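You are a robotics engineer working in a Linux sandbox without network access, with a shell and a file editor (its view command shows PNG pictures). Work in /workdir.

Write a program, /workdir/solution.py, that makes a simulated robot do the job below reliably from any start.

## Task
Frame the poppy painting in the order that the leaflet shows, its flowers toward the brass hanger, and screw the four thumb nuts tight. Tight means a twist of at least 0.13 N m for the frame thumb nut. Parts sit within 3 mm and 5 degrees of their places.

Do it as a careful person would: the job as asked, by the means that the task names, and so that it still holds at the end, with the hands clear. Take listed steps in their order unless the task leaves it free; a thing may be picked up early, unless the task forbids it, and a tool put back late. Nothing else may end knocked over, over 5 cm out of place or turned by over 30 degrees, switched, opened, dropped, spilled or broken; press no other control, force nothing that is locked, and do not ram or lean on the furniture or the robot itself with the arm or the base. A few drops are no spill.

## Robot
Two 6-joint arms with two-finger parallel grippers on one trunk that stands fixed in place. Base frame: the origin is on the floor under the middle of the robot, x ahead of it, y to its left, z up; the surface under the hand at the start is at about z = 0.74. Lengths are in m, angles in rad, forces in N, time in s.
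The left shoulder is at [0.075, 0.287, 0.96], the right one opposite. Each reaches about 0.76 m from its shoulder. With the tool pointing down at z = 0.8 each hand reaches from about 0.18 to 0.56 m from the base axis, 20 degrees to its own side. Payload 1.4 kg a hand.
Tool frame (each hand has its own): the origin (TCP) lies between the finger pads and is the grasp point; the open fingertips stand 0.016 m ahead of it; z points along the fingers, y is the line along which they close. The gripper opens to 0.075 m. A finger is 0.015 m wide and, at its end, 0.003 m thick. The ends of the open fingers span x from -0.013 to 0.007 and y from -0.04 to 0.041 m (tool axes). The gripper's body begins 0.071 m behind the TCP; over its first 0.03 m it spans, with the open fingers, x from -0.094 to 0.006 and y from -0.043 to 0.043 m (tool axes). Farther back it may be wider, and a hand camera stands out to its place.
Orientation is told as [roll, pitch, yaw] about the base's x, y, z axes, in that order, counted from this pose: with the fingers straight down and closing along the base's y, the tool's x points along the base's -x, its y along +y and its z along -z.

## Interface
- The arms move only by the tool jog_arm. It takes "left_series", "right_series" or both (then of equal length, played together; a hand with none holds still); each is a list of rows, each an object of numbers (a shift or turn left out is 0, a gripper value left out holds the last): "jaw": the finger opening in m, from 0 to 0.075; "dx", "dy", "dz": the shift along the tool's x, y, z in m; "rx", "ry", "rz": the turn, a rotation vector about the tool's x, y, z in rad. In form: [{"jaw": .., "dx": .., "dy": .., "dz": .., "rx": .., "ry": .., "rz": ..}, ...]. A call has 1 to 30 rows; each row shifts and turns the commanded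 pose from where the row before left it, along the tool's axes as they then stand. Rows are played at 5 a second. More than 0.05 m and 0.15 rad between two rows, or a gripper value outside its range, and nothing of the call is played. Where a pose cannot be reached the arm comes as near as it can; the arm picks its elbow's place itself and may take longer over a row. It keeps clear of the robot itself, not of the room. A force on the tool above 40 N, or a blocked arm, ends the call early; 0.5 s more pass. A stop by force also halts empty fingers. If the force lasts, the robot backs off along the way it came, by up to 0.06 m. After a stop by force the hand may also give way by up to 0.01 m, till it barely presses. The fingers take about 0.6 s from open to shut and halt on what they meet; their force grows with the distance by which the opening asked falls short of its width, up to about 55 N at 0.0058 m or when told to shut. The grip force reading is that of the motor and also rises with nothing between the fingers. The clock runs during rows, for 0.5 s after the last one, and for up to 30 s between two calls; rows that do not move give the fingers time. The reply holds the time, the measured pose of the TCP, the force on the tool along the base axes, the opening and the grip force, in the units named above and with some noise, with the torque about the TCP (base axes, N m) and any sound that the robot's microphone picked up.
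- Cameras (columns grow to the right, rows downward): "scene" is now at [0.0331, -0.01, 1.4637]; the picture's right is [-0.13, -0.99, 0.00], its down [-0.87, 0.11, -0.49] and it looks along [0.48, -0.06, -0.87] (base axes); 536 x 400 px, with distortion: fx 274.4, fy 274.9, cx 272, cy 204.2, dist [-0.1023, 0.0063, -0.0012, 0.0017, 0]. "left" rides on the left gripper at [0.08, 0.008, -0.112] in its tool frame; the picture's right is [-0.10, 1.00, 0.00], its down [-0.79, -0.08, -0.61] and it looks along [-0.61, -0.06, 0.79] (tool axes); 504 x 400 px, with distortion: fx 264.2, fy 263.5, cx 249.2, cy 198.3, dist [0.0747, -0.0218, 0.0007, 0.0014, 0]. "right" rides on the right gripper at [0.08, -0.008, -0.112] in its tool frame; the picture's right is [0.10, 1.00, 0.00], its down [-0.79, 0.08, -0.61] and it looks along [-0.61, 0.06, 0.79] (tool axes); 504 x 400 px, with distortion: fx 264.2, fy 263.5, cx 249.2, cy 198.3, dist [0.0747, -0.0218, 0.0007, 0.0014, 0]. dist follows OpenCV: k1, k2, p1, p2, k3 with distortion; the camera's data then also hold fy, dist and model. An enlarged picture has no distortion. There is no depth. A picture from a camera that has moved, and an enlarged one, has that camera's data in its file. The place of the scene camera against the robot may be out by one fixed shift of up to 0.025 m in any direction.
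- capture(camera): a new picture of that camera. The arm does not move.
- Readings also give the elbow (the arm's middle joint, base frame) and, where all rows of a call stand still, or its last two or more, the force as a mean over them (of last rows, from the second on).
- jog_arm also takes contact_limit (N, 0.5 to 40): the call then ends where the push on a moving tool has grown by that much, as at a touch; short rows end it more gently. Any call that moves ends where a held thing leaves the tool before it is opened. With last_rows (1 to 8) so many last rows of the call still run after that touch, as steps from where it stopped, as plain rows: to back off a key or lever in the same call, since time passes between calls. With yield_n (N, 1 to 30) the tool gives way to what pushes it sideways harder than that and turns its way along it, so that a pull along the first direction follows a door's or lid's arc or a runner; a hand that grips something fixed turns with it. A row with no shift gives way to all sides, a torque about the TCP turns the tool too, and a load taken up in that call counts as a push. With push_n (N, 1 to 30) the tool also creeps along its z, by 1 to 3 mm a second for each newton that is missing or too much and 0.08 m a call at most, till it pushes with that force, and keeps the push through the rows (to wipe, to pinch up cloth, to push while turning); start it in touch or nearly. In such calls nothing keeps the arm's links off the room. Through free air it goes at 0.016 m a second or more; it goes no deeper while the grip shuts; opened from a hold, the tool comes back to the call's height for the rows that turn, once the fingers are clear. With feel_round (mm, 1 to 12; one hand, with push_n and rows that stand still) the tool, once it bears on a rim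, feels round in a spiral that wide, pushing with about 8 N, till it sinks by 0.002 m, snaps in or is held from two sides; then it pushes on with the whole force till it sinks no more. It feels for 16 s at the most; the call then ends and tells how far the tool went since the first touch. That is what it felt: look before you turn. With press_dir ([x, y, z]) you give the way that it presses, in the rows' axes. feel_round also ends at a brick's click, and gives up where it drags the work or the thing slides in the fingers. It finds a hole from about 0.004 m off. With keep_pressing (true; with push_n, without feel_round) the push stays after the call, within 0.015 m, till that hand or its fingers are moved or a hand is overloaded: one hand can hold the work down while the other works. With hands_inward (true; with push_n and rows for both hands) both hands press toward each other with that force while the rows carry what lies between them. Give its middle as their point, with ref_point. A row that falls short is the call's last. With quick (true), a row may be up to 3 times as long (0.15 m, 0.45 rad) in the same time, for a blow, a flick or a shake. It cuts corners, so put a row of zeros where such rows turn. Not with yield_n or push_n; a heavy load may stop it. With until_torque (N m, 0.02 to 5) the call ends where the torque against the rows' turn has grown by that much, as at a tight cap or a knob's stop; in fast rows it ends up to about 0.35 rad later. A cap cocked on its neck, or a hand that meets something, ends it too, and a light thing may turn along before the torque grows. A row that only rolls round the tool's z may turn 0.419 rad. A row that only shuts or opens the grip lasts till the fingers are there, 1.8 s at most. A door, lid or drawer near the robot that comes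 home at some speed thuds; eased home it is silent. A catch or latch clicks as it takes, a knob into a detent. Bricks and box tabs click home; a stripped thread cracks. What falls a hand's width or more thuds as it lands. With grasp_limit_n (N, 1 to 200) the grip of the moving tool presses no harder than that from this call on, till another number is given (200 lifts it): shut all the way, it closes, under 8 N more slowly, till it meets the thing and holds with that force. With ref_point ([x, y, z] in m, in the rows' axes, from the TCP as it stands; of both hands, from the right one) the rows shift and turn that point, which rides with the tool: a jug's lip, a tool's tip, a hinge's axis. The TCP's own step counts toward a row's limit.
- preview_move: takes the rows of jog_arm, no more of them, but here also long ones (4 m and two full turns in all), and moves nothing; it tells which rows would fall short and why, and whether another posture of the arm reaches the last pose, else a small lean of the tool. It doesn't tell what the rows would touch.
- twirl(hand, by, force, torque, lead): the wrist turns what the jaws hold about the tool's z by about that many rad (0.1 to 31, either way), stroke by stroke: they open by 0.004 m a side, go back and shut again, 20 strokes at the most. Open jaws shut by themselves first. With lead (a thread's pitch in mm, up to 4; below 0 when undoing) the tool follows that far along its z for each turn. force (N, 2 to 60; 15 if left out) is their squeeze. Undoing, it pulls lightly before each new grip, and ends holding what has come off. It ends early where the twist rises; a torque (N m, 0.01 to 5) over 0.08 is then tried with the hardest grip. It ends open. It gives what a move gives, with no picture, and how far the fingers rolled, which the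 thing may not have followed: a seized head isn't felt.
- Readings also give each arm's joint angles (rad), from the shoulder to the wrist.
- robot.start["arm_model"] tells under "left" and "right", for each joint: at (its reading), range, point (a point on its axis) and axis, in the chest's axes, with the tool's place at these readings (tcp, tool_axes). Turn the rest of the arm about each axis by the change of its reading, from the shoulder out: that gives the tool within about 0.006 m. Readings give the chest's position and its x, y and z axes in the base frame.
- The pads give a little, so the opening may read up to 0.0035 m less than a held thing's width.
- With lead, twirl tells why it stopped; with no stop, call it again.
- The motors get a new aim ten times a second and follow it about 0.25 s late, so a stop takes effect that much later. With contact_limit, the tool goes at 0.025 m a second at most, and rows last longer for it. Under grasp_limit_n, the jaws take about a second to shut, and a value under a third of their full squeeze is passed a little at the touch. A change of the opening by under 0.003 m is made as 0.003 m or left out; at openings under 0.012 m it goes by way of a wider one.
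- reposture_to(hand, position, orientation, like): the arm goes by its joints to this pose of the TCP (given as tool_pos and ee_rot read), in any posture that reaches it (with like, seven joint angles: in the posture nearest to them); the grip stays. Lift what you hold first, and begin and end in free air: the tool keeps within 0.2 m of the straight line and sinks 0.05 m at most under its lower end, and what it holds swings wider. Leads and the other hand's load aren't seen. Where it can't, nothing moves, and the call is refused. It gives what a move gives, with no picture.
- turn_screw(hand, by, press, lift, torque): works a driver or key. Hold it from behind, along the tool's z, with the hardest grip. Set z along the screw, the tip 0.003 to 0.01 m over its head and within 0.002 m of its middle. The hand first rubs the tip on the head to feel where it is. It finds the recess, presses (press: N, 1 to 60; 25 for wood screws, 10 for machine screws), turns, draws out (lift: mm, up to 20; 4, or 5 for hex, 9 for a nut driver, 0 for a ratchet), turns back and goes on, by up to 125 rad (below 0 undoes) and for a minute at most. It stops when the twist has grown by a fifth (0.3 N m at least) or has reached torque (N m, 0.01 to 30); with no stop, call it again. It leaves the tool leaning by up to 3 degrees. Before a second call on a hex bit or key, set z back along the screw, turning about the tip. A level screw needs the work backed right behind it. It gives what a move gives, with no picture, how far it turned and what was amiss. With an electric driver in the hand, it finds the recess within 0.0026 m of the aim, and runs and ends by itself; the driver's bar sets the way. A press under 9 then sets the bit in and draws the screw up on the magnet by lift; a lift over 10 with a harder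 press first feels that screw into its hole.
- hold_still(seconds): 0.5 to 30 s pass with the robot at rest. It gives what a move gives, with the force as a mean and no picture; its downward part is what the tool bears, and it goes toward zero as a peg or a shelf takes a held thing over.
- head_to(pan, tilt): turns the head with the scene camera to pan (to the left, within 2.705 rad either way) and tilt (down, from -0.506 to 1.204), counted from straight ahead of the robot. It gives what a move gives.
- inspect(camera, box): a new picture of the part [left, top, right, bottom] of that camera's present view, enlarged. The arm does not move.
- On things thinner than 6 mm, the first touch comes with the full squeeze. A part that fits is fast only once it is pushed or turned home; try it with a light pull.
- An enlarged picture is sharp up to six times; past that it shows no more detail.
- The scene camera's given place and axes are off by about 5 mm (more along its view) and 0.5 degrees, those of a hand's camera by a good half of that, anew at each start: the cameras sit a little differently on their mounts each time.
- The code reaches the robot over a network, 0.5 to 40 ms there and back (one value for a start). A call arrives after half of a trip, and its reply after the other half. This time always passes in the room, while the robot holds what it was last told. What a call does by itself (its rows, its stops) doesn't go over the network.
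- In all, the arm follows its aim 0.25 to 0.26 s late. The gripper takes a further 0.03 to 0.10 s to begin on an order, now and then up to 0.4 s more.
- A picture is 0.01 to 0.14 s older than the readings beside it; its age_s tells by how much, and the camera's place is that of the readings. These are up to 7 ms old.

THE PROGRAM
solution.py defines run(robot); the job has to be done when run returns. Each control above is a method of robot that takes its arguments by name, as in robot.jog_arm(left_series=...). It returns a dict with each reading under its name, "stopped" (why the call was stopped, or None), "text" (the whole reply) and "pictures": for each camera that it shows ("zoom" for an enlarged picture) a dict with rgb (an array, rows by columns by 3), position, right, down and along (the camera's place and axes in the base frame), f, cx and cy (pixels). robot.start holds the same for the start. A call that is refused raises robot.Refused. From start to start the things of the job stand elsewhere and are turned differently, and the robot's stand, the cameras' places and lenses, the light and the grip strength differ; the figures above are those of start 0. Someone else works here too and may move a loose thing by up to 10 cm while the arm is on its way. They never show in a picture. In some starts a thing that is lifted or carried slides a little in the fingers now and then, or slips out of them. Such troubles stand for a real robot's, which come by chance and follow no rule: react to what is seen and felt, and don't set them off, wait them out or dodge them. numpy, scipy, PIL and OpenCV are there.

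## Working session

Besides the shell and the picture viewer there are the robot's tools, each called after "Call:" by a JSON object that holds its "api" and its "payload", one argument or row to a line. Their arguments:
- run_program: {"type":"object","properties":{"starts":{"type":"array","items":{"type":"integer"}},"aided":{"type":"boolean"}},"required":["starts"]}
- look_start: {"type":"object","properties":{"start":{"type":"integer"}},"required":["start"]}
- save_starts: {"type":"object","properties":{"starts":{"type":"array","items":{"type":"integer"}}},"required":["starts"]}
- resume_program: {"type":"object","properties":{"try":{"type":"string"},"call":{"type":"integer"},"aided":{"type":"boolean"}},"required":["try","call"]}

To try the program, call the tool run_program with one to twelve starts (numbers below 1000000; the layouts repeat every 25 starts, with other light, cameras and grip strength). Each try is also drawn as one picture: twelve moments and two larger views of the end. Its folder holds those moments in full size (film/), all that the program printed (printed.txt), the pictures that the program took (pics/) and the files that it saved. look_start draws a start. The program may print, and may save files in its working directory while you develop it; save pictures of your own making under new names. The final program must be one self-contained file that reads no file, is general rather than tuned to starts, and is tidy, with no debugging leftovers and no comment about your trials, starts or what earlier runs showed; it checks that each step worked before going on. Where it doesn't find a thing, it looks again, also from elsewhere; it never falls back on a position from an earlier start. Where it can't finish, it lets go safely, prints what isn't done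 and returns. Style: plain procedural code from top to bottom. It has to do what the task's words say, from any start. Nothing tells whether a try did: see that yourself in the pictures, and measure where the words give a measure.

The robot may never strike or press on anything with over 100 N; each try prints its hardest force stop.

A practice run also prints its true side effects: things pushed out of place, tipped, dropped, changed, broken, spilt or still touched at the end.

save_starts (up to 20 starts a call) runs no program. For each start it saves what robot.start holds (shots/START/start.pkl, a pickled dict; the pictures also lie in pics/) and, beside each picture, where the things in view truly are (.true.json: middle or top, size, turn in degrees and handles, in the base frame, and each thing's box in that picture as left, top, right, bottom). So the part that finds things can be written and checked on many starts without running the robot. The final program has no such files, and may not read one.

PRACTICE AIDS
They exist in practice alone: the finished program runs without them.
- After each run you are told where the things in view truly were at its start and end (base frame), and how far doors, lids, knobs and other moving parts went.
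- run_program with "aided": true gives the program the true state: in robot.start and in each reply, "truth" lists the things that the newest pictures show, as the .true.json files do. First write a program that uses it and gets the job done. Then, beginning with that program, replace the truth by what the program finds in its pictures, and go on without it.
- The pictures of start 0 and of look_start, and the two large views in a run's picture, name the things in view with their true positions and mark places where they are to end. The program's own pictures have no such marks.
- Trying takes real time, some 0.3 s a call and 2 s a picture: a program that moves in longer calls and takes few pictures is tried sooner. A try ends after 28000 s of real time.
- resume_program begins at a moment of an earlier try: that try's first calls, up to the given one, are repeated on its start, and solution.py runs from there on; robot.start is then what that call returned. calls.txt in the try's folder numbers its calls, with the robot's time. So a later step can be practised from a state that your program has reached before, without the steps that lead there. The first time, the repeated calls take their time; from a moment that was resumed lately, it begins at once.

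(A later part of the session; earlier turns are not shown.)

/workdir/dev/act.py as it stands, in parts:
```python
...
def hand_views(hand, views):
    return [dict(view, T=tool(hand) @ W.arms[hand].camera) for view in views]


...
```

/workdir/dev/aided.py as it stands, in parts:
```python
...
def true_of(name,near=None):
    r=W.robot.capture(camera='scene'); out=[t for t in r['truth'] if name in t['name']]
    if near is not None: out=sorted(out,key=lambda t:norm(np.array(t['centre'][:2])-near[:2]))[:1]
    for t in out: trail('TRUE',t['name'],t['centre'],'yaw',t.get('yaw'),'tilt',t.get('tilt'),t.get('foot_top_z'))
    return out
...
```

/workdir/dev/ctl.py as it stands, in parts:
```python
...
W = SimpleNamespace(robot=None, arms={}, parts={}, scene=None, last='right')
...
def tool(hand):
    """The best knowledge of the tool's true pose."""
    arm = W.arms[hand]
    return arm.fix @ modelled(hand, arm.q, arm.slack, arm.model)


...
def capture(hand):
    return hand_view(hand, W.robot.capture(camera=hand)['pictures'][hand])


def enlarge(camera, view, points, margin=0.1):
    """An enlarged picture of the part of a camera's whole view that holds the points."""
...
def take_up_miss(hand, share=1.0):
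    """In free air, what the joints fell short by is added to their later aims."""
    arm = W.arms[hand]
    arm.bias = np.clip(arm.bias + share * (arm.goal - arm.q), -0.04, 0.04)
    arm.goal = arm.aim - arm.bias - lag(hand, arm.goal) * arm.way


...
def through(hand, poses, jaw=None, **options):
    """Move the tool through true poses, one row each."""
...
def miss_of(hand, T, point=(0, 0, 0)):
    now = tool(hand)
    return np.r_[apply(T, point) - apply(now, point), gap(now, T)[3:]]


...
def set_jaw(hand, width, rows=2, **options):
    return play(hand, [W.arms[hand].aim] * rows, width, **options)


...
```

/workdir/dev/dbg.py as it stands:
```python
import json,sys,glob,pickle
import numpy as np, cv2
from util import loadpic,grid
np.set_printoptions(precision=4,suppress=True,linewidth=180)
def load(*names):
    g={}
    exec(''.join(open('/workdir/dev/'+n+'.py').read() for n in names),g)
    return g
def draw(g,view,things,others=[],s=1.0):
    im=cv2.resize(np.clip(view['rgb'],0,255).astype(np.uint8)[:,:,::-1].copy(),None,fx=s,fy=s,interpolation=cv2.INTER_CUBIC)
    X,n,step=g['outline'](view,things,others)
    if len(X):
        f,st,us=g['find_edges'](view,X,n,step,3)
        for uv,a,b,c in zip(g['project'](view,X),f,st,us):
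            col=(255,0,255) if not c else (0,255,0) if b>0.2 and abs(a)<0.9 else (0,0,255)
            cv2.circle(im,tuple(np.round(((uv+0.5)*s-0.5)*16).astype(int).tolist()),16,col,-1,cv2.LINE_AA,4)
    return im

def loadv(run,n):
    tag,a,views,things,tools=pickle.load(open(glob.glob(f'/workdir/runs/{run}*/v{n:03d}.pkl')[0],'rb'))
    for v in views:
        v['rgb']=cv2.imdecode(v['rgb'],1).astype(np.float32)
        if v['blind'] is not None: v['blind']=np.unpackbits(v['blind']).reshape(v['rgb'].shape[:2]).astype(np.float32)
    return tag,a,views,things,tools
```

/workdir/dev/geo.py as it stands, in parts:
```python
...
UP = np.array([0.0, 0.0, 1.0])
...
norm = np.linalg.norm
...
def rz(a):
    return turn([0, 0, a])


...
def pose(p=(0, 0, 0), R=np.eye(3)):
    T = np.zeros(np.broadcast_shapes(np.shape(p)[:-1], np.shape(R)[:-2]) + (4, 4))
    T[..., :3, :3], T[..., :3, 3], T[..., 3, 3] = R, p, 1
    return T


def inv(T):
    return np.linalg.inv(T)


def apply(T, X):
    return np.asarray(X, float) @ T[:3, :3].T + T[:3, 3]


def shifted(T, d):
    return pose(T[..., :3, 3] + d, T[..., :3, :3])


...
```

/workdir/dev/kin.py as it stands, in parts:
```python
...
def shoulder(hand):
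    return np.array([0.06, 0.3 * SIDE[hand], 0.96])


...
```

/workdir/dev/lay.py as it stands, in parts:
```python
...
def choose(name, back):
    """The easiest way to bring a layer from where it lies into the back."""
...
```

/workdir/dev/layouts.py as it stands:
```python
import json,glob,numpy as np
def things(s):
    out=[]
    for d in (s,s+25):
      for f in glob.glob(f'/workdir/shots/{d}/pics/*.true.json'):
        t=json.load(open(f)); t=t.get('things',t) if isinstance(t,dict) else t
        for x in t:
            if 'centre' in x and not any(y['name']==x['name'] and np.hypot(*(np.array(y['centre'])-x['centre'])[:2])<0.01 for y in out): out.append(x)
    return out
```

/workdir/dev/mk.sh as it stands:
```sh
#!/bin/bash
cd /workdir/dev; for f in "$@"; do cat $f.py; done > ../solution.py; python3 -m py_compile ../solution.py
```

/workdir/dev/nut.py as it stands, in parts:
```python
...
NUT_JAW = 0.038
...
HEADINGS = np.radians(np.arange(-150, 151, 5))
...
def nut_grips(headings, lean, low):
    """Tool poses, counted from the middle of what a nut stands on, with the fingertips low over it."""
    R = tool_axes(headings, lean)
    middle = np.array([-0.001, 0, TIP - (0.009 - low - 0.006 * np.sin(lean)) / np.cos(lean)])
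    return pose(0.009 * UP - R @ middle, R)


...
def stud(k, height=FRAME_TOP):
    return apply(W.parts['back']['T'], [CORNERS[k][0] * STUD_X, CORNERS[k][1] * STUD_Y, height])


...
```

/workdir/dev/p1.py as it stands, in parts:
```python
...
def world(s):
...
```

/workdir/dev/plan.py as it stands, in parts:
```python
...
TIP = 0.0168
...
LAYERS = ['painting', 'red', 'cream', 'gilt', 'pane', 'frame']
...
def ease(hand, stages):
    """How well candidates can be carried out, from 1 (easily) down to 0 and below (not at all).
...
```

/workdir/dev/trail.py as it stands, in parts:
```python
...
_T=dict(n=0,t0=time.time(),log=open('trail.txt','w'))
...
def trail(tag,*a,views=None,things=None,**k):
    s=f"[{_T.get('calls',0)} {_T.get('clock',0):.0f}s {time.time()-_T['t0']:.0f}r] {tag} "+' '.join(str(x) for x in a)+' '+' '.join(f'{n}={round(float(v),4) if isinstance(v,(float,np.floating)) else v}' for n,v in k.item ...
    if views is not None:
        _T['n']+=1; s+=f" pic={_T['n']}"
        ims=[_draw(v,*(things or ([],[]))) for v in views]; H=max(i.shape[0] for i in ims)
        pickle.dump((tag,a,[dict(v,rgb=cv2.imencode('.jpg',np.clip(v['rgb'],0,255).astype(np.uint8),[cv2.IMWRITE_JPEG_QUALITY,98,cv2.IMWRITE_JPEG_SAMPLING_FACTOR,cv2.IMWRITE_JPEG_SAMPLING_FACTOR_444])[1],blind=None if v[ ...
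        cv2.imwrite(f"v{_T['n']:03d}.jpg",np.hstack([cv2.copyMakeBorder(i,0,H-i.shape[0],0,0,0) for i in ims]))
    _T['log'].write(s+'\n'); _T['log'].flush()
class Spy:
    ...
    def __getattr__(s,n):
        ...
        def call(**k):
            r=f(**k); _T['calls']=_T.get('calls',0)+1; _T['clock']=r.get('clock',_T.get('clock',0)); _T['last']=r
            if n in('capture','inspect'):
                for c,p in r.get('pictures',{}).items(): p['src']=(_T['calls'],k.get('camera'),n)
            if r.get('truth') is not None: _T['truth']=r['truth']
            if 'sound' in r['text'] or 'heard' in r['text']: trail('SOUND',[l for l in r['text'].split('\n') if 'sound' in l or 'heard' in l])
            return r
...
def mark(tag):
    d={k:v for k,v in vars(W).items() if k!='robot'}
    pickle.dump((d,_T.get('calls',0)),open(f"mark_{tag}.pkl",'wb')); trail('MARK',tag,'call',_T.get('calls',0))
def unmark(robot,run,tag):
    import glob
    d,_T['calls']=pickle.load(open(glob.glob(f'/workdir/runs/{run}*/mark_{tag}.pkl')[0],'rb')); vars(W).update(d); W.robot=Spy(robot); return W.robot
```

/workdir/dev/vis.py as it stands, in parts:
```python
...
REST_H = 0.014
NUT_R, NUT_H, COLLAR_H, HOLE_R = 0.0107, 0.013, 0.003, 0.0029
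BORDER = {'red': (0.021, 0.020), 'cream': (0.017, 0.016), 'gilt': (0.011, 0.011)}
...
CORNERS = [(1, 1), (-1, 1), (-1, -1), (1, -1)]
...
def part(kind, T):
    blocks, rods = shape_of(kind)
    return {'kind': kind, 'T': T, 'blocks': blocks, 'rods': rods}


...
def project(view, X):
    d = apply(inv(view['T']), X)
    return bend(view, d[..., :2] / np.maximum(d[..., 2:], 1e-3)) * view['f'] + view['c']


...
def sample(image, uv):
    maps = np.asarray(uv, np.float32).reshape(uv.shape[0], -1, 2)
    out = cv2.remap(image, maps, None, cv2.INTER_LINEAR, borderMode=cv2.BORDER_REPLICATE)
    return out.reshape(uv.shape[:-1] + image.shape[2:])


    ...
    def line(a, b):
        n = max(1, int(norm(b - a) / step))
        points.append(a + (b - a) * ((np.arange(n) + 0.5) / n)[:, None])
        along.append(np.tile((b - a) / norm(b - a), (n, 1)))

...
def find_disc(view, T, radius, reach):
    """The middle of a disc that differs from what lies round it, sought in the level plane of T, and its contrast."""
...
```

View /tmp/a.png

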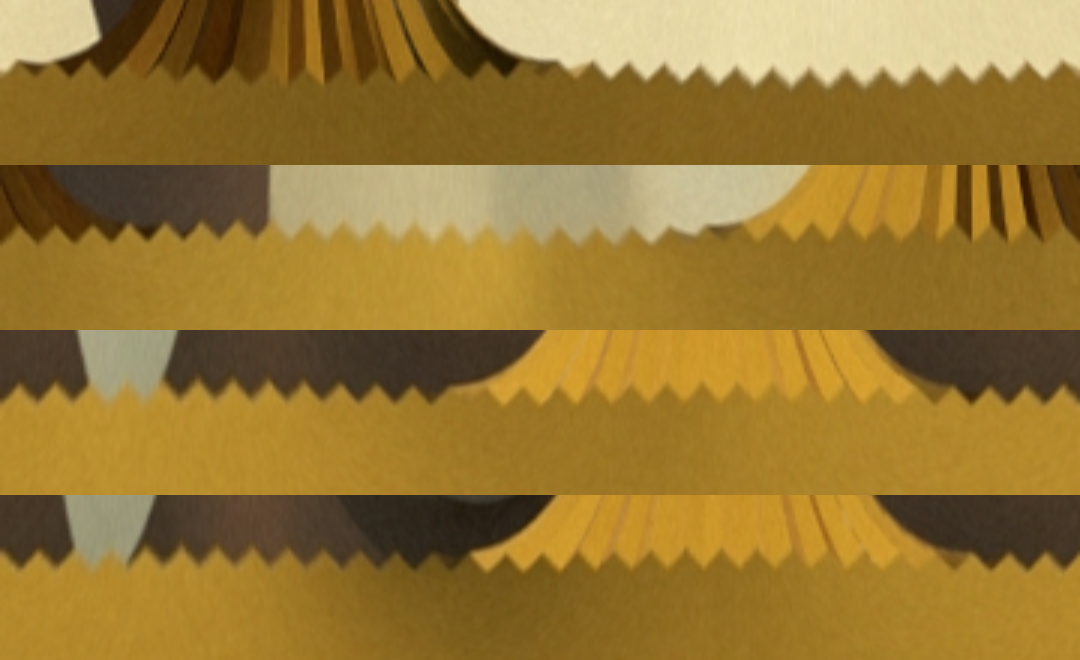

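```bash
cd /workdir/dev && cat >> vis.py <<'EOF'


def find_nut(view, top, reach):
    """The middle of a nut's top, from its hole and, for the distance, the width of its rim; and how clearly it shows."""
    eye = view['T'][:3, 3]
    hole, contrast = find_disc(view, pose(top), HOLE_R, reach)
    a = np.linspace(0, 2 * np.pi, 360, endpoint=False)
    spokes = np.column_stack([np.cos(a), np.sin(a), 0 * a]) @ rz(np.arctan2(*(hole - eye)[1::-1])).T
    r = np.arange(0.008, 0.014, 0.00005)
    image = np.log(sample(view['rgb'], project(view, hole + r[:, None, None] * spokes)) + 25)
    edge, r = norm(image[4:] - image[:-4], axis=2), r[2:-2]
    edge /= edge.max(0) + 0.08
    waves = np.column_stack([a * 0 + 1, np.cos(a), np.sin(a), 1 + np.cos(2 * a), np.sin(2 * a)])
    rim = np.full(len(a), r[np.convolve((edge ** 2).mean(1), np.hanning(25), 'same').argmax()])
    for width in (0.0012, 0.0008, 0.0008):
        near = edge ** 4 * (np.abs(r[:, None] - rim) < width) + 1e-9
        weight = np.minimum(near.max(0) ** 0.25, 0.6)
        fit = np.linalg.lstsq(waves * weight[:, None], r @ near / near.sum(0) * weight, rcond=None)[0]
        rim = waves @ fit
    middle = hole + fit[1] * spokes[0] + fit[2] * spokes[90]
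    return eye + (middle - eye) * NUT_R / fit[0], min(contrast, 1.0) * (weight > 0.45).mean()
EOF
cat > t15.py <<'EOF'
from dbg import *
g=load('geo','kin','vis'); globals().update(g)
for n in range(1,12):
    tag,a,views,things,tools=loadv('027',n); v=views[0]
    hole=things[0][0]['T'][:3,3]+NUT_H*UP; T=tools['right'][0]
    p,c=find_nut(v,hole+[0.002,0.001,0],0.008); p2,c=find_nut(v,p,0.008)
    print(n,apply(inv(T),hole)*1000,apply(inv(T),p)*1000,apply(inv(T),p2)*1000,c)
EOF
python3 t15.py
cat > exp21.py <<'EOF'
def run(robot):
    unmark(robot,'026_start24','on'); keep=(W.parts,W.arms['right'].fix)
    robot=unmark(robot,'026_start24','s9'); h='right'; a=W.arms[h]; W.parts,a.fix=keep
    n,k=list(W.mounted.items())[0]
    lean,hi,lo=0.26,2.399,-1.44
    C=stud(k)+0.008*UP
    def at(hd): return shifted(nut_grips(hd,lean,0.003),C)
    def arc(p,q,step): return at(np.linspace(p,q,int(abs(p-q)/step)+2)[1:])
    whole=capture(h)
    def look(hd):
        top=apply(tool(h)@inv(nut_grips(hd,lean,0.003)),(NUT_H-0.003)*UP)
        v=enlarge(h,hand_views(h,[whole])[0],top+np.array([[0.022*i,0.022*j,0] for i,j in CORNERS]),0)
        p,c=find_nut(v,top,0.014); p,c=find_nut(v,p,0.004)
        P=inv(tool(h)); tip=apply(tool(h),[[0.006,s*0.02,TIP] for s in (1,-1)])
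        trail('look',hd,'nut',p*1000,'in tool',apply(P,p)*1000,'tips over frame',(tip[:,2]-p[2]+NUT_H)*1000,'miss',miss_of(h,at(np.array(hd)))[:3]*1000,a.force,c=c,views=[v],things=([part('nut',pose(p-NUT_H*UP))],[]))
        return p
    through(h,arc(lo,0.0,0.2),NUT_JAW,quick=True); p=look(0.0); C[:2]=p[:2]
    line(h,shifted(at(np.array(0.0)),0.012*UP),0.004); line(h,at(np.array(0.0)),0.003); take_up_miss(h); look(0.0)
    for j in range(9):
        C[2]-=0.0015; line(h,at(np.array(0.0)),0.001); look(0.0)
    C[2]+=0.010; line(h,at(np.array(0.0)),0.003); look(0.0); mark('up')
EOF
./mk.sh geo kin vis ctl plan act lay nut trail aided exp21
```

```text
1 [-8.477   5.374  10.0773] [-3.3492  4.7631  3.1088] [-3.2533  4.7635  2.9899] 0.9166666666666666
2 [-12.5924  -4.4037  11.0998] [-6.8577 -4.5246  3.637 ] [-6.7862 -4.5322  3.5504] 0.95
3 [-1.4325  1.3627  8.1725] [2.9361 0.9685 1.7806] [2.9631 0.97   1.7483] 0.9638888888888889
4 [0.5341 0.5039 7.6408] [4.8069 0.1826 1.3399] [4.8569 0.175  1.2701] 0.9638888888888889
5 [-0.6235 -0.6584  7.9455] [ 3.7326 -0.9496  1.49  ] [ 3.7902 -0.9462  1.4145] 0.9611111111111111
6 [-4.7478  0.6584  9.0268] [0.4228 0.2613 1.7995] [0.4748 0.2521 1.7294] 0.9638888888888889
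7 [0.9415 0.4778 7.515 ] [ 6.5237 -0.0004 -0.9111] [ 6.6072 -0.0071 -1.0304] 0.9027777777777778
8 [0.2465 5.2388 7.7149] [ 5.5668  4.4543 -0.2739] [ 5.7075  4.4326 -0.4718] 0.8944444444444445
9 [0.6946 6.7679 7.5699] [ 5.922   5.8958 -0.3268] [ 6.0341  5.8736 -0.4872] 0.9333333333333333
10 [2.9377 6.1542 7.0539] [ 8.2802  5.2867 -1.2145] [ 8.381   5.2675 -1.3625] 0.9583333333333334
11 [4.2986 4.9963 6.6649] [ 9.3674  4.2432 -1.314 ] [ 9.4819  4.2233 -1.4824] 0.95
```

Call:
{"api": "resume_program", "payload": {
  "try": "026_start24",
  "call": 473,
  "aided": true
}}

```text
start 24: the program ran to its end; ended at 543 s after 26 calls; force stops 0; side effects: none; picture: runs/028_start24/film.png
truly, at the start (base frame, m): frame back middle [0.494, -0.022, 0.763], turned -89.0 degrees; poppy painting middle [0.518, -0.281, 0.755], turned -91.0 degrees; red window mount middle [0.325, 0.062, 0.755], turned -88.0 degrees; cream window mount middle [0.33, -0.32, 0.755], turned -94.0 degrees; gilt slip middle [0.303, -0.121, 0.755], turned -76.0 degrees; acrylic pane middle [0.278, 0.232, 0.755], turned -88.0 degrees; walnut frame middle [0.537, 0.26, 0.746], turned -59.0 degrees; frame thumb nut middle [0.57, -0.169, 0.746], turned 73.0 degrees; frame thumb nut middle [0.525, -0.398, 0.746], turned 31.0 degrees; frame thumb nut middle [0.633, -0.003, 0.746], turned -169.0 degrees; frame thumb nut middle [0.441, -0.397, 0.746], turned -45.0 degrees; sheet rest middle [0.33, -0.32, 0.747], turned -94.0 degrees; sheet rest middle [0.278, 0.232, 0.747], turned -88.0 degrees; sheet rest middle [0.303, -0.121, 0.747], turned -76.0 degrees; sheet rest middle [0.518, -0.281, 0.747], turned -91.0 degrees; sheet rest middle [0.325, 0.062, 0.747], turned -88.0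 degrees
truly, at the end (base frame, m): frame back middle [0.495, -0.021, 0.763], turned -89.0 degrees; poppy painting middle [0.484, -0.021, 0.749], turned -89.0 degrees; red window mount middle [0.484, -0.021, 0.752], turned -89.0 degrees; cream window mount middle [0.484, -0.021, 0.755], turned -89.0 degrees; gilt slip middle [0.484, -0.02, 0.758], turned -89.0 degrees; acrylic pane middle [0.484, -0.021, 0.761], turned -89.0 degrees; walnut frame middle [0.483, -0.02, 0.769], turned -90.0 degrees; frame thumb nut middle [0.633, -0.003, 0.746], turned -169.0 degrees; frame thumb nut middle [0.419, -0.106, 0.782], turned -7.0 degrees; sheet rest middle [0.303, -0.121, 0.747], turned -76.0 degrees; sheet rest middle [0.325, 0.062, 0.747], turned -88.0 degrees; sheet rest middle [0.517, -0.281, 0.747], turned -91.0 degrees; sheet rest middle [0.33, -0.32, 0.747], turned -94.0 degrees; sheet rest middle [0.278, 0.231, 0.747], turned -87.0 degrees; framing leaflet middle [0.772, -0.014, 0.873], turned -92.0 degrees
```

```bash
cd /workdir/runs/028_start24 && cut -c1-230 trail.txt
```

```text
[476 530s 4r] look 0.0 nut [ 418.1  -115.77  793.19] in tool [ 2.16 -5.02  7.57] tips over frame [3.18 3.05] miss [ 0.79 -0.54  2.45] [ 4.9  4.3 -2.7] c=0.8194 pic=1
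[479 533s 6r] look 0.0 nut [ 417.61 -116.03  792.1 ] in tool [ 0.61 -1.26 11.25] tips over frame [6.36 6.14] miss [-1.3  -0.93  0.4 ] [0.5 0.9 0.7] c=0.8806 pic=2
[481 534s 8r] look 0.0 nut [ 417.44 -116.35  792.12] in tool [-0.57  0.61  9.25] tips over frame [3.97 4.09] miss [-0.52  1.16  1.1 ] [-4.7 -1.7  0.4] c=0.8861 pic=3
[483 535s 9r] look 0.0 nut [ 417.84 -116.3   791.95] in tool [-1.24  1.1   8.2 ] tips over frame [2.79 2.9 ] miss [-0.55  1.61  0.95] [-1.4  0.2  0.9] c=0.8778 pic=4
[485 536s 10r] look 0.0 nut [ 417.85 -116.3   791.82] in tool [-1.17  1.    7.77] tips over frame [2.39 2.51] miss [-0.74  1.51 -0.02] [ 0.4 -0.1  1.3] c=0.8778 pic=5
[487 537s 11r] look 0.0 nut [ 417.53 -116.01  792.  ] in tool [-2.21  1.31  5.53] tips over frame [-0.05  0.1 ] miss [0.01 1.53 0.73] [-1.3  0.3  1.8] c=0.8833 pic=6
[489 538s 12r] look 0.0 nut [ 417.42 -115.98  791.97] in tool [-2.22  1.21  4.61] tips over frame [-0.94 -0.79] miss [-0.1   1.4   0.15] [-0.5  0.9  1.2] c=0.8944 pic=7
[491 539s 13r] look 0.0 nut [ 417.72 -116.23  791.96] in tool [-2.43  1.23  3.84] tips over frame [-1.73 -1.61] miss [-0.39  1.68 -0.54] [0.3 1.3 1.9] c=0.8889 pic=8
[493 540s 16r] look 0.0 nut [ 417.87 -116.    791.79] in tool [-2.91  1.23  2.52] tips over frame [-3.13 -3.01] miss [-0.41  1.45 -0.47] [ 0.  -0.2  2.1] c=0.8778 pic=9
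[495 541s 19r] look 0.0 nut [ 417.89 -116.2   791.47] in tool [-2.93  1.24  2.56] tips over frame [-3.1  -2.98] miss [-0.41  1.66 -1.68] [0.5 0.4 3.4] c=0.8889 pic=10
[497 542s 23r] look 0.0 nut [ 417.98 -116.2   791.37] in tool [-2.93  1.24  2.55] tips over frame [-3.11 -2.99] miss [-0.49  1.66 -3.07] [-0.3  0.6  3.2] c=0.8972 pic=11
[499 543s 26r] look 0.0 nut [ 417.62 -115.    793.75] in tool [-3.89  2.77  4.58] tips over frame [-1.46 -1.08] miss [1.3  1.97 2.78] [ 3.8  1.4 -3.4] c=0.8889 pic=12
[499 543s 26r] MARK up call 499 
```

```bash
cd /workdir/dev && sed -i 's/NUT_R, NUT_H, COLLAR_H, HOLE_R = 0.0107,/NUT_R, NUT_H, COLLAR_H, HOLE_R = 0.011,/' vis.py && cat > exp21.py <<'EOF'
def run(robot):
    unmark(robot,'026_start24','on'); keep=(W.parts,W.arms['right'].fix)
    robot=unmark(robot,'026_start24','s9'); h='right'; a=W.arms[h]; W.parts,a.fix=keep
    n,k=list(W.mounted.items())[0]
    lean,hi,lo=0.26,2.399,-1.44
    C=stud(k)+0.003*UP
    def at(hd): return shifted(nut_grips(np.array(hd),lean,0.003),C)
    def arc(p,q,step): return at(np.linspace(p,q,int(abs(p-q)/step)+2)[1:])
    whole=capture(h)
    def look(hd):
        top=apply(tool(h)@inv(nut_grips(hd,lean,0.003)),(NUT_H-0.003)*UP)
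        v=enlarge(h,hand_views(h,[whole])[0],top+np.array([[0.022*i,0.022*j,0] for i,j in CORNERS]),0)
        p,c=find_nut(v,top,0.014); p,c=find_nut(v,p,0.004)
        P=inv(tool(h)); tip=apply(tool(h),[[0.006,s*0.02,TIP] for s in (1,-1)])
        trail('look',hd,'nut',p*1000,'in tool',apply(P,p)*1000,'tips over frame',(tip[:,2]-p[2]+NUT_H)*1000,'miss',miss_of(h,at(np.array(hd)))[:3]*1000,a.force,c=c,views=[v],things=([part('nut',pose(p-NUT_H*UP))],[]))
        C[:]=p-NUT_H*UP
    def state(tag):
        r=_T['last']; true_of('zzz'); tr=_T['truth']
        nut=min([t for t in tr if 'nut' in t['name']],key=lambda t:norm(np.array(t['centre'][:2])-C[:2])); b=[t for t in tr if 'back' in t['name']][0]
        trail(tag,np.array(r['right_moment']),a.force,a.jaw,r['right_grip_force'],(a.aim-a.q)*1000,'nut',nut['yaw'],nut['centre'],'back',b['yaw'],b['centre'])
    through(h,arc(lo,1.0,0.2),NUT_JAW,quick=True); look(1.0)
    through(h,arc(1.0,1.4,0.1)); through(h,arc(1.4,1.0,0.1)); take_up_miss(h); look(1.0)
    through(h,arc(1.0,1.4,0.1)); through(h,arc(1.4,1.0,0.1)); look(1.0); state('open'); mark('centred')
    set_jaw(h,0.0,7,grasp_limit_n=200); state('shut'); now=1.0; mark('shut')
    for j in range(12):
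        through(h,arc(now,now-0.04,0.021)); now-=0.04; state('TURN %.2f'%now)
    set_jaw(h,NUT_JAW,3); state('open'); look(now)
EOF
./mk.sh geo kin vis ctl plan act lay nut trail aided exp21
```

```text
(no output)
```

Call:
{"api": "resume_program", "payload": {
  "try": "026_start24",
  "call": 473,
  "aided": true
}}

```text
start 24: the program crashed; ended at 537 s after 10 calls; force stops 0; side effects: none; picture: runs/029_start24/film.png
truly, at the start (base frame, m): frame back middle [0.494, -0.022, 0.763], turned -89.0 degrees; poppy painting middle [0.518, -0.281, 0.755], turned -91.0 degrees; red window mount middle [0.325, 0.062, 0.755], turned -88.0 degrees; cream window mount middle [0.33, -0.32, 0.755], turned -94.0 degrees; gilt slip middle [0.303, -0.121, 0.755], turned -76.0 degrees; acrylic pane middle [0.278, 0.232, 0.755], turned -88.0 degrees; walnut frame middle [0.537, 0.26, 0.746], turned -59.0 degrees; frame thumb nut middle [0.57, -0.169, 0.746], turned 73.0 degrees; frame thumb nut middle [0.525, -0.398, 0.746], turned 31.0 degrees; frame thumb nut middle [0.633, -0.003, 0.746], turned -169.0 degrees; frame thumb nut middle [0.441, -0.397, 0.746], turned -45.0 degrees; sheet rest middle [0.33, -0.32, 0.747], turned -94.0 degrees; sheet rest middle [0.278, 0.232, 0.747], turned -88.0 degrees; sheet rest middle [0.303, -0.121, 0.747], turned -76.0 degrees; sheet rest middle [0.518, -0.281, 0.747], turned -91.0 degrees; sheet rest middle [0.325, 0.062, 0.747], turned -88.0 degrees
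truly, at the end (base frame, m): frame back middle [0.495, -0.021, 0.763], turned -89.0 degrees; poppy painting middle [0.484, -0.021, 0.749], turned -89.0 degrees; red window mount middle [0.484, -0.021, 0.752], turned -89.0 degrees; cream window mount middle [0.484, -0.021, 0.755], turned -89.0 degrees; gilt slip middle [0.484, -0.02, 0.758], turned -89.0 degrees; acrylic pane middle [0.484, -0.021, 0.761], turned -89.0 degrees; walnut frame middle [0.483, -0.02, 0.769], turned -90.0 degrees; frame thumb nut middle [0.57, -0.169, 0.746], turned 73.0 degrees; frame thumb nut middle [0.633, -0.003, 0.746], turned -169.0 degrees; frame thumb nut middle [0.419, -0.106, 0.782], turned -7.0 degrees; sheet rest middle [0.303, -0.121, 0.747], turned -76.0 degrees; sheet rest middle [0.325, 0.062, 0.747], turned -88.0 degrees; sheet rest middle [0.517, -0.281, 0.747], turned -91.0 degrees; sheet rest middle [0.33, -0.32, 0.747], turned -94.0 degrees; sheet rest middle [0.278, 0.231, 0.747], turned -87.0 degrees; framing leaflet middle [0.772, -0.014, 0.873], turned -92.0 degrees
Traceback (most recent call last):
  File "solution.py", line 1671, in run
    through(h,arc(1.0,1.4,0.1)); through(h,arc(1.4,1.0,0.1)); look(1.0); state('open'); mark('centred')
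                                                                         ~~~~~^^^^^^^^
  File "solution.py", line 1668, in state
    trail(tag,np.array(r['right_moment']),a.force,a.jaw,r['right_grip_force'],(a.aim-a.q)*1000,'nut',nut['yaw'],nut['centre'],'back',b['yaw'],b['centre'])
                       ~^^^^^^^^^^^^^^^^
KeyError: 'right_moment'
```

```bash
cd /workdir/runs/029_start24 && cut -c1-230 trail.txt
```

```text
[476 531s 5r] look 1.0 nut [ 419.47 -114.92  789.93] in tool [ 0.22 -0.5   6.6 ] tips over frame [1.88 1.48] miss [2.63 1.13 2.14] [-7.7 -2.3 -0.7] c=0.8833 pic=1
[479 534s 7r] look 1.0 nut [ 420.26 -113.96  790.03] in tool [-2.82  0.81  5.09] tips over frame [-0.54 -0.59] miss [-1.5  -0.59  3.21] [ 4.1  0.9 -0.4] c=0.9222 pic=2
[482 537s 9r] look 1.0 nut [ 419.85 -114.78  790.87] in tool [-2.   -1.99  8.6 ] tips over frame [3.1  2.98] miss [ 2.08 -0.2  -1.13] [ 4.2  1.2 -0.8] c=0.9028 pic=3
```

```bash
cd /workdir/dev && sed -i "s/_T\['last'\]=r$/_T['last']=r if 'right_moment' in r else _T.get('last')/" trail.py && grep -n "_T\['last'\]" trail.py && ./mk.sh geo kin vis ctl plan act lay nut trail aided exp21
```

```text
29:            r=f(**k); _T['calls']=_T.get('calls',0)+1; _T['clock']=r.get('clock',_T.get('clock',0)); _T['last']=r if 'right_moment' in r else _T.get('last')
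```

Call:
{"api": "resume_program", "payload": {
  "try": "026_start24",
  "call": 473,
  "aided": true
}}

```text
start 24: the program ran to its end; ended at 551 s after 39 calls; force stops 0; side effects: none; picture: runs/030_start24/film.png
truly, at the start (base frame, m): frame back middle [0.494, -0.022, 0.763], turned -89.0 degrees; poppy painting middle [0.518, -0.281, 0.755], turned -91.0 degrees; red window mount middle [0.325, 0.062, 0.755], turned -88.0 degrees; cream window mount middle [0.33, -0.32, 0.755], turned -94.0 degrees; gilt slip middle [0.303, -0.121, 0.755], turned -76.0 degrees; acrylic pane middle [0.278, 0.232, 0.755], turned -88.0 degrees; walnut frame middle [0.537, 0.26, 0.746], turned -59.0 degrees; frame thumb nut middle [0.57, -0.169, 0.746], turned 73.0 degrees; frame thumb nut middle [0.525, -0.398, 0.746], turned 31.0 degrees; frame thumb nut middle [0.633, -0.003, 0.746], turned -169.0 degrees; frame thumb nut middle [0.441, -0.397, 0.746], turned -45.0 degrees; sheet rest middle [0.33, -0.32, 0.747], turned -94.0 degrees; sheet rest middle [0.278, 0.232, 0.747], turned -88.0 degrees; sheet rest middle [0.303, -0.121, 0.747], turned -76.0 degrees; sheet rest middle [0.518, -0.281, 0.747], turned -91.0 degrees; sheet rest middle [0.325, 0.062, 0.747], turned -88.0 degrees
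truly, at the end (base frame, m): frame back middle [0.502, -0.022, 0.763], turned -97.0 degrees; poppy painting middle [0.49, -0.021, 0.749], turned -97.0 degrees; red window mount middle [0.49, -0.021, 0.752], turned -97.0 degrees; cream window mount middle [0.49, -0.02, 0.755], turned -97.0 degrees; gilt slip middle [0.49, -0.02, 0.758], turned -97.0 degrees; acrylic pane middle [0.49, -0.02, 0.761], turned -97.0 degrees; walnut frame middle [0.49, -0.02, 0.769], turned -97.0 degrees; frame thumb nut middle [0.57, -0.169, 0.746], turned 73.0 degrees; frame thumb nut middle [0.633, -0.003, 0.746], turned -169.0 degrees; frame thumb nut middle [0.414, -0.097, 0.782], turned -33.0 degrees; sheet rest middle [0.303, -0.121, 0.747], turned -76.0 degrees; sheet rest middle [0.325, 0.062, 0.747], turned -88.0 degrees; sheet rest middle [0.517, -0.281, 0.747], turned -91.0 degrees; sheet rest middle [0.33, -0.32, 0.747], turned -94.0 degrees; sheet rest middle [0.278, 0.231, 0.747], turned -87.0 degrees; framing leaflet middle [0.772, -0.014, 0.873], turned -92.0 degrees
```

```bash
cd /workdir/runs/030_start24 && cut -c1-230 trail.txt
```

```text
[476 531s 4r] look 1.0 nut [ 419.72 -114.77  789.95] in tool [-0.04 -0.63  6.65] tips over frame [1.87 1.47] miss [2.63 1.13 2.14] [-7.7 -2.3 -0.7] c=0.9028 pic=1
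[479 534s 6r] look 1.0 nut [ 420.26 -113.87  790.51] in tool [-3.21  1.39  5.7 ] tips over frame [-0.08 -0.09] miss [-1.45  0.24  2.27] [ 5.2  1.7 -2. ] c=0.9167 pic=2
[482 537s 8r] look 1.0 nut [ 419.76 -114.77  790.75] in tool [-0.41 -1.91  7.85] tips over frame [2.71 2.65] miss [ 1.21 -1.51 -0.19] [ 4.7  1.3 -1.7] c=0.8889 pic=3
[483 537s 9r] open [-0.02  0.07  0.06] [ 4.7  1.3 -1.7] 0.0377 0.1 [ 1.69 -8.72 -5.43  4.06 12.79  4.87] nut -7.0 [0.419, -0.106, 0.782] back -89.0 [0.495, -0.021, 0.763] 
[483 537s 9r] MARK centred call 483 
[485 539s 14r] shut [0.07 0.01 0.07] [ 1.8 -1.   0.1] 0.0196 56.9 [ 0.49 -9.37 -4.65  3.01  7.7   3.83] nut -8.0 [0.418, -0.106, 0.782] back -90.0 [0.495, -0.021, 0.763] 
[485 539s 14r] MARK shut call 485 
[487 540s 16r] TURN 0.96 [0.03 0.09 0.18] [ 4.2  1.7 -0.7] 0.0196 56.5 [  0.75 -12.71   0.46  -0.36  12.71  25.74] nut -9.0 [0.418, -0.106, 0.782] back -90.0 [0.495, -0.021, 0.763] 
[489 541s 19r] TURN 0.92 [-0.1  -0.03  0.22] [4.6 2.7 0.3] 0.0196 56.8 [  0.39 -13.1    1.62  -1.81  13.4   27.21] nut -11.0 [0.418, -0.106, 0.782] back -90.0 [0.495, -0.021, 0.763] 
[491 542s 22r] TURN 0.88 [-0.12  0.    0.23] [ 5.4  2.1 -0.1] 0.0196 57.4 [  0.99 -11.71  -1.07   1.19  14.35  30.25] nut -13.0 [0.418, -0.106, 0.782] back -90.0 [0.495, -0.021, 0.763] 
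[493 543s 24r] TURN 0.84 [0.02 0.05 0.29] [ 5.   2.1 -0.4] 0.0196 57.1 [  0.25 -12.72   0.25   0.5   14.83  31.1 ] nut -15.0 [0.418, -0.106, 0.782] back -90.0 [0.495, -0.021, 0.763] 
[495 544s 27r] TURN 0.80 [-0.01  0.1   0.33] [ 5.9  2.  -0.9] 0.0196 57.0 [  0.79 -13.57   1.74  -1.47  16.1   35.  ] nut -17.0 [0.418, -0.106, 0.782] back -90.0 [0.495, -0.02, 0.763] 
[497 544s 30r] TURN 0.76 [-0.06  0.07  0.33] [5.2 1.9 0. ] 0.0196 57.0 [ 1.22 -8.54 -6.6   6.96 16.35 37.36] nut -20.0 [0.417, -0.105, 0.782] back -90.0 [0.495, -0.021, 0.763] 
[499 545s 33r] TURN 0.72 [-0.03  0.06  0.38] [5.5 1.  0.9] 0.0196 56.8 [ 0.76 -9.81 -4.66  3.76 19.79 46.14] nut -21.0 [0.417, -0.105, 0.782] back -91.0 [0.495, -0.021, 0.763] 
[501 546s 36r] TURN 0.68 [0.02 0.08 0.37] [4.2 1.7 1. ] 0.0196 57.2 [-0.02 -9.5  -5.09  6.05 20.77 47.58] nut -24.0 [0.416, -0.104, 0.782] back -91.0 [0.495, -0.02, 0.763] 
[503 547s 39r] TURN 0.64 [-0.15 -0.01  0.38] [ 6.8  3.4 -0.2] 0.0196 56.5 [-2.09 -7.56 -7.25  8.14 25.06 44.13] nut -26.0 [0.415, -0.101, 0.782] back -93.0 [0.496, -0.02, 0.763] 
[505 548s 43r] TURN 0.60 [-0.03 -0.12  0.35] [2.5 1.7 0.5] 0.0196 57.0 [-4.9  -8.26 -6.55  7.88 24.47 44.87] nut -28.0 [0.415, -0.1, 0.782] back -94.0 [0.497, -0.02, 0.763] 
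[507 549s 46r] TURN 0.56 [-0.33 -0.01  0.34] [4.  3.7 0.8] 0.0196 57.0 [-9.1  -8.41 -7.29 15.62 25.01 36.54] nut -30.0 [0.414, -0.097, 0.782] back -96.0 [0.5, -0.021, 0.763] 
[509 550s 49r] TURN 0.52 [-0.06 -0.14  0.39] [ 1.   0.6 -0.4] 0.0196 57.1 [ -9.8   -6.6  -10.94  20.41  26.7   39.33] nut -33.0 [0.414, -0.097, 0.782] back -97.0 [0.502, -0.022, 0.763] 
[511 551s 51r] open [ 0.05 -0.04  0.11] [ 1.4  1.6 -2. ] 0.0384 0.1 [ -8.87  -6.61 -10.99  14.89  20.58  13.42] nut -33.0 [0.414, -0.097, 0.782] back -97.0 [0.502, -0.022, 0.763] 
[512 551s 52r] look 0.5199999999999996 nut [ 415.79 -108.41  791.43] in tool [-1.38  0.37  7.41] tips over frame [2.15 1.78] miss [ 3.04 -6.32  0.09] [ 1.4  1.6 -2. ] c=0.7972 pic=4
```

```bash
cd /workdir/dev && cat > p4.py <<'EOF'
from p1 import *
g=load('geo','kin','vis','ctl','plan','act','lay','nut'); globals().update(g)
def setup(s):
    P=world(s); W.room=[P.pop(k) for k in ('plate','wall','leaflet')]; W.parts=P; return P
if __name__=='__main__':
  for d in (0.3,0.4,0.5,0.52,0.54,0.56,0.58,0.60,0.62,0.64):
    p=shoulder('right')*[1,1,0]+[d*np.cos(.4),d*np.sin(.4),0.775]; out=[]
    for lean in (0.1,0.26,0.38,0.5,0.62,0.74):
        able=ease('right',[(shifted(nut_grips(0.4+HEADINGS,lean,0.003),p),NUT_JAW,None)])>0.15
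        out.append(int(able.sum()*5))
    print(d,out)
  for lean in (0.26,.38,.5,.62,.74,.8,.86,.92):
    ds=np.arange(0.1,0.75,0.002); p=shoulder('right')*[1,1,0]+np.column_stack([ds,0*ds,0.74+0*ds])
    e=ease('right',[(shifted(nut_grips(0.,lean,0.002),p),NUT_JAW,[])]); print(lean,ds[e>0][[0,-1]] if (e>0).any() else None,e.max())
  P=setup(2)
  for n in LAYERS:
    t=time.time(); w=choose(n,P['back']['T']); print(n,w and (w.hand,w.ease),time.time()-t)
EOF
python3 p4.py
```

```text
0.3 [235, 215, 215, 205, 185, 175]
0.4 [225, 225, 215, 205, 195, 185]
0.5 [225, 225, 215, 195, 185, 185]
0.52 [30, 165, 175, 175, 165, 165]
0.54 [0, 45, 125, 145, 155, 155]
0.56 [0, 0, 75, 115, 135, 135]
0.58 [0, 0, 0, 85, 115, 125]
0.6 [0, 0, 0, 35, 85, 105]
0.62 [0, 0, 0, 0, 55, 85]
0.64 [0, 0, 0, 0, 0, 65]
0.26 [0.14  0.548] 1.0
0.38 [0.172 0.58 ] 1.0
0.5 [0.204 0.61 ] 1.0
0.62 [0.236 0.638] 1.0
0.74 [0.264 0.666] 1.0
0.8 [0.278 0.678] 1.0
0.86 [0.29  0.692] 1.0
0.92 [0.3   0.702] 0.6772653696468623
painting ('right', np.float64(-3.2761821427293607)) 0.7823679447174072
red ('right', np.float64(1.0)) 0.048435211181640625
cream ('right', np.float64(1.0)) 0.03815007209777832
gilt ('right', np.float64(1.0)) 0.039849042892456055
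pane ('right', np.float64(1.0)) 0.7790749073028564
frame ('left', np.float64(1.0)) 0.03369712829589844
```

```bash
cd /workdir/dev && python3 - <<'EOF'
from layouts import things
import numpy as np
for s in range(25):
    T=things(s); 
    row=np.mean([t['centre'][0] for t in T if t['name'] in('frame back','walnut frame','poppy painting')])
    print(s,round(row,3),[(t['name'],t['centre'],t['size'],t['yaw']) for t in T if not any(k in t['name'] for k in('frame back','walnut','poppy','mount','gilt','pane','nut','rest'))])
EOF
ls ../runs/023_start5/pics | head -12; ls ../runs/007*
```

```text
000_left.json
000_left.png
000_right.json
000_right.png
000_scene.json
000_scene.png
003_scene.json
003_scene.png
004_zoom.json
004_zoom.png
005_zoom.json
005_zoom.png
../runs/007_start4:
calls.txt
film
film.png
log.pkl
pics
printed.txt
solution.py

../runs/007_start5:
calls.txt
film
film.png
log.pkl
pics
printed.txt
solution.pyTraceback (most recent call last):
  File "<stdin>", line 6, in <module>
KeyError: 'size'
```

```bash
cd /workdir/dev && python3 - <<'EOF'
from layouts import things
import numpy as np
for s in range(25):
    T=things(s); 
    row=np.mean([t['centre'][0] for t in T if t['name'] in('frame back','walnut frame','poppy painting')])
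    print(s,round(row,3),[(t['name'][:12],t['centre'][:2],t.get('yaw'))+((t.get('size'),t['centre'][2]) if s<3 else ()) for t in T if not any(k in t['name'] for k in('frame back','walnut','poppy','mount','gilt','pane','nut','rest'))])
import cv2
ims=[cv2.imread(f'/workdir/runs/023_start{s}/pics/003_scene.png') for s in (5,13,21,24)]
cv2.imwrite('/tmp/a.png',cv2.resize(np.vstack([np.hstack(ims[:2]),np.hstack(ims[2:])]),None,fx=1.4,fy=1.4))
EOF
```

```text
0 0.489 [('red tube', [0.313, -0.539], -5.0, [0.088, 0.028, 0.02], 0.748), ('white box ri', [0.278, -0.652], None, None, 0.741), ('white box in', [0.383, -0.6], None, None, 0.741)]
1 0.45 [('red tube', [0.263, -0.439], -5.0, [0.088, 0.028, 0.02], 0.748), ('white box in', [0.333, -0.5], None, None, 0.741), ('blue tin', [0.398, -0.435], 2.0, [0.074, 0.05, 0.018], 0.749), ('white box wa', [0.333, -0.526], None, None, 0.741), ('white box ri', [0.228, -0.552], None, None, 0.741)]
2 0.484 []
3 0.544 [('red tube', [0.313, -0.439], -5.0), ('white box ri', [0.278, -0.552], None), ('white box in', [0.383, -0.5], None), ('white box wa', [0.383, -0.526], None)]
4 0.538 [('red tube', [0.363, -0.439], -5.0), ('white box ri', [0.328, -0.551], None), ('white box in', [0.433, -0.5], None)]
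5 0.521 [('red tube', [0.363, -0.439], -5.0), ('white box ri', [0.328, -0.551], None)]
6 0.586 []
7 0.631 [('red tube', [0.413, -0.489], -5.0), ('white box ri', [0.378, -0.602], None)]
8 0.557 []
9 0.457 []
10 0.563 []
11 0.591 []
12 0.553 [('red tube', [0.313, -0.439], -5.0), ('white box ri', [0.278, -0.552], None), ('white box in', [0.383, -0.5], None), ('white box wa', [0.383, -0.526], None)]
13 0.508 [('red tube', [0.313, -0.539], -5.0), ('white box ri', [0.278, -0.652], None), ('white box in', [0.383, -0.6], None)]
14 0.54 [('red tube', [0.363, -0.539], -5.0), ('white box ri', [0.328, -0.652], None), ('white box in', [0.433, -0.6], None)]
15 0.597 [('red tube', [0.413, -0.439], -5.0), ('white box ri', [0.378, -0.552], None), ('white box in', [0.483, -0.5], None)]
16 0.529 []
17 0.503 []
18 0.507 [('red tube', [0.313, -0.539], -5.0), ('white box ri', [0.278, -0.652], None), ('white box in', [0.383, -0.6], None), ('white box wa', [0.383, -0.626], None), ('white box fr', [0.383, -0.653], None)]
19 0.555 [('red tube', [0.363, -0.439], -5.0), ('white box ri', [0.328, -0.551], None), ('white box in', [0.433, -0.5], None)]
20 0.592 []
21 0.434 []
22 0.513 []
23 0.444 []
24 0.516 [][ WARN:0@0.024] global loadsave.cpp:275 findDecoder imread_('/workdir/runs/023_start21/pics/003_scene.png'): can't open/read file: check file path/integrity
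Traceback (most recent call last):
  File "<stdin>", line 9, in <module>
ValueError: all the input arrays must have same number of dimensions, but the array at index 0 has 1 dimension(s) and the array at index 1 has 3 dimension(s)
```

View /tmp/a.png

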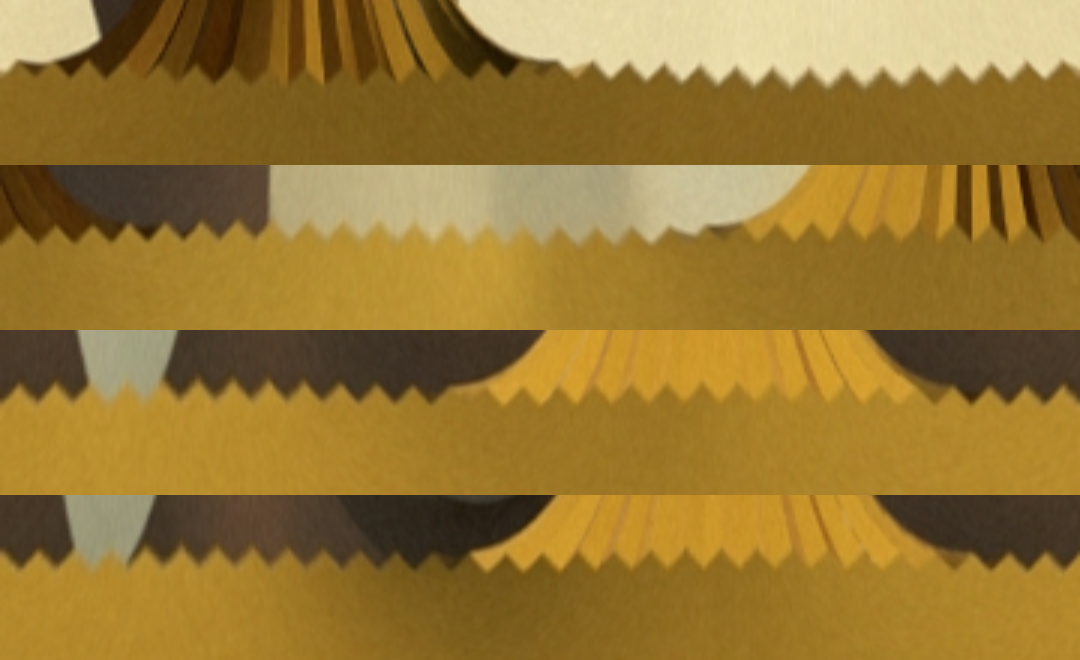

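```bash
cd /workdir/dev && tail -32 ../runs/007_start5/solution.py; python3 - <<'EOF'
import cv2,glob,numpy as np
ims=[cv2.imread(sorted(glob.glob(f'/workdir/runs/023_start{s}/pics/*_scene.png'))[1]) for s in (5,13,21,24)]
cv2.imwrite('/tmp/a.png',cv2.resize(np.vstack([np.hstack(ims[:2]),np.hstack(ims[2:])]),None,fx=1.4,fy=1.4))
EOF
```

```text
        r=robot.reposture_to(hand=h,position=T[:3,3].tolist(),orientation=Rotation.from_matrix(T[:3,:3]@DOWN).as_euler('xyz').tolist(),like=np.insert(q,2,0).tolist()); cmd[h]=T
        return r
    def jog(h,T):
        r=robot.jog_arm(**{h+'_series':rows_between(cmd[h],T)+[{'dx':0}]*2}); cmd[h]=T; return r
    def shot(tag,h,r):
        c=robot.capture(camera=h); p=c['pictures'][h]
        log.append(dict(tag=tag,hand=h,cmd=cmd[h],r={k:v for k,v in r.items() if k!='pictures'},c={k:v for k,v in c.items() if k!='pictures'},pic=p))
    park={'left':pose([0.16,0.40,1.02],rz(0.5)@DOWN),'right':pose([0.16,-0.45,1.02],rz(-0.8)@DOWN)}
    for h in SIDE: rep(h,park[h])
    s=robot.capture(camera='scene'); sv=view_of(s['pictures']['scene']); truth=s.get('truth')
    zs=[s['pictures']['scene']]
    for y in (0.3,0.0,-0.3):
        u,v=project(sv,[0.45,y+0.05,0.75])
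        zs.append(robot.inspect(camera='scene',box=[int(u-94),int(v-70),int(u+94),int(v+70)])['pictures']['zoom'])
    for h in ('right','left'):
        n=0
        while n<22:
            c=np.array([rng.uniform(0.34,0.56),rng.uniform(-0.25,0.15) if h=='right' else rng.uniform(0,0.35),0.755])
            R=tool_axes(rng.uniform(-1.3,1.3),rng.uniform(0,0.9),rng.uniform(-1.5,1.5)*(n%2))
            T=pose(c-R@[0.02,0,rng.uniform(0.10,0.18)],R); q,mg=inverse(h,T)
            W=chain(h,q)[1][-1]
            if mg<0.1 or T[2,3]<0.86 or W[1]>0.45 or T[0,3]<0.25 or apply(T,[0.08,0,-0.11])[0]<0.22: continue
            try: rep(h,T)
            except robot.Refused: continue
            r=jog(h,T); shot('rand',h,r); n+=1
        if h=='right':
            T0=pose([0.40,-0.15,0.88],DOWN); rep(h,T0); q0,_=inverse(h,T0)
            for j in range(6):
                for sg in (1,-1):
                    jog(h,forward(h,q0+np.eye(6)[j]*0.08*sg)); r=jog(h,T0); shot(f'j{j}{sg:+d}',h,r)
        rep(h,park[h])
    pickle.dump(dict(log=log,scene=zs,truth=truth,start=robot.start),open('log.pkl','wb'))
```

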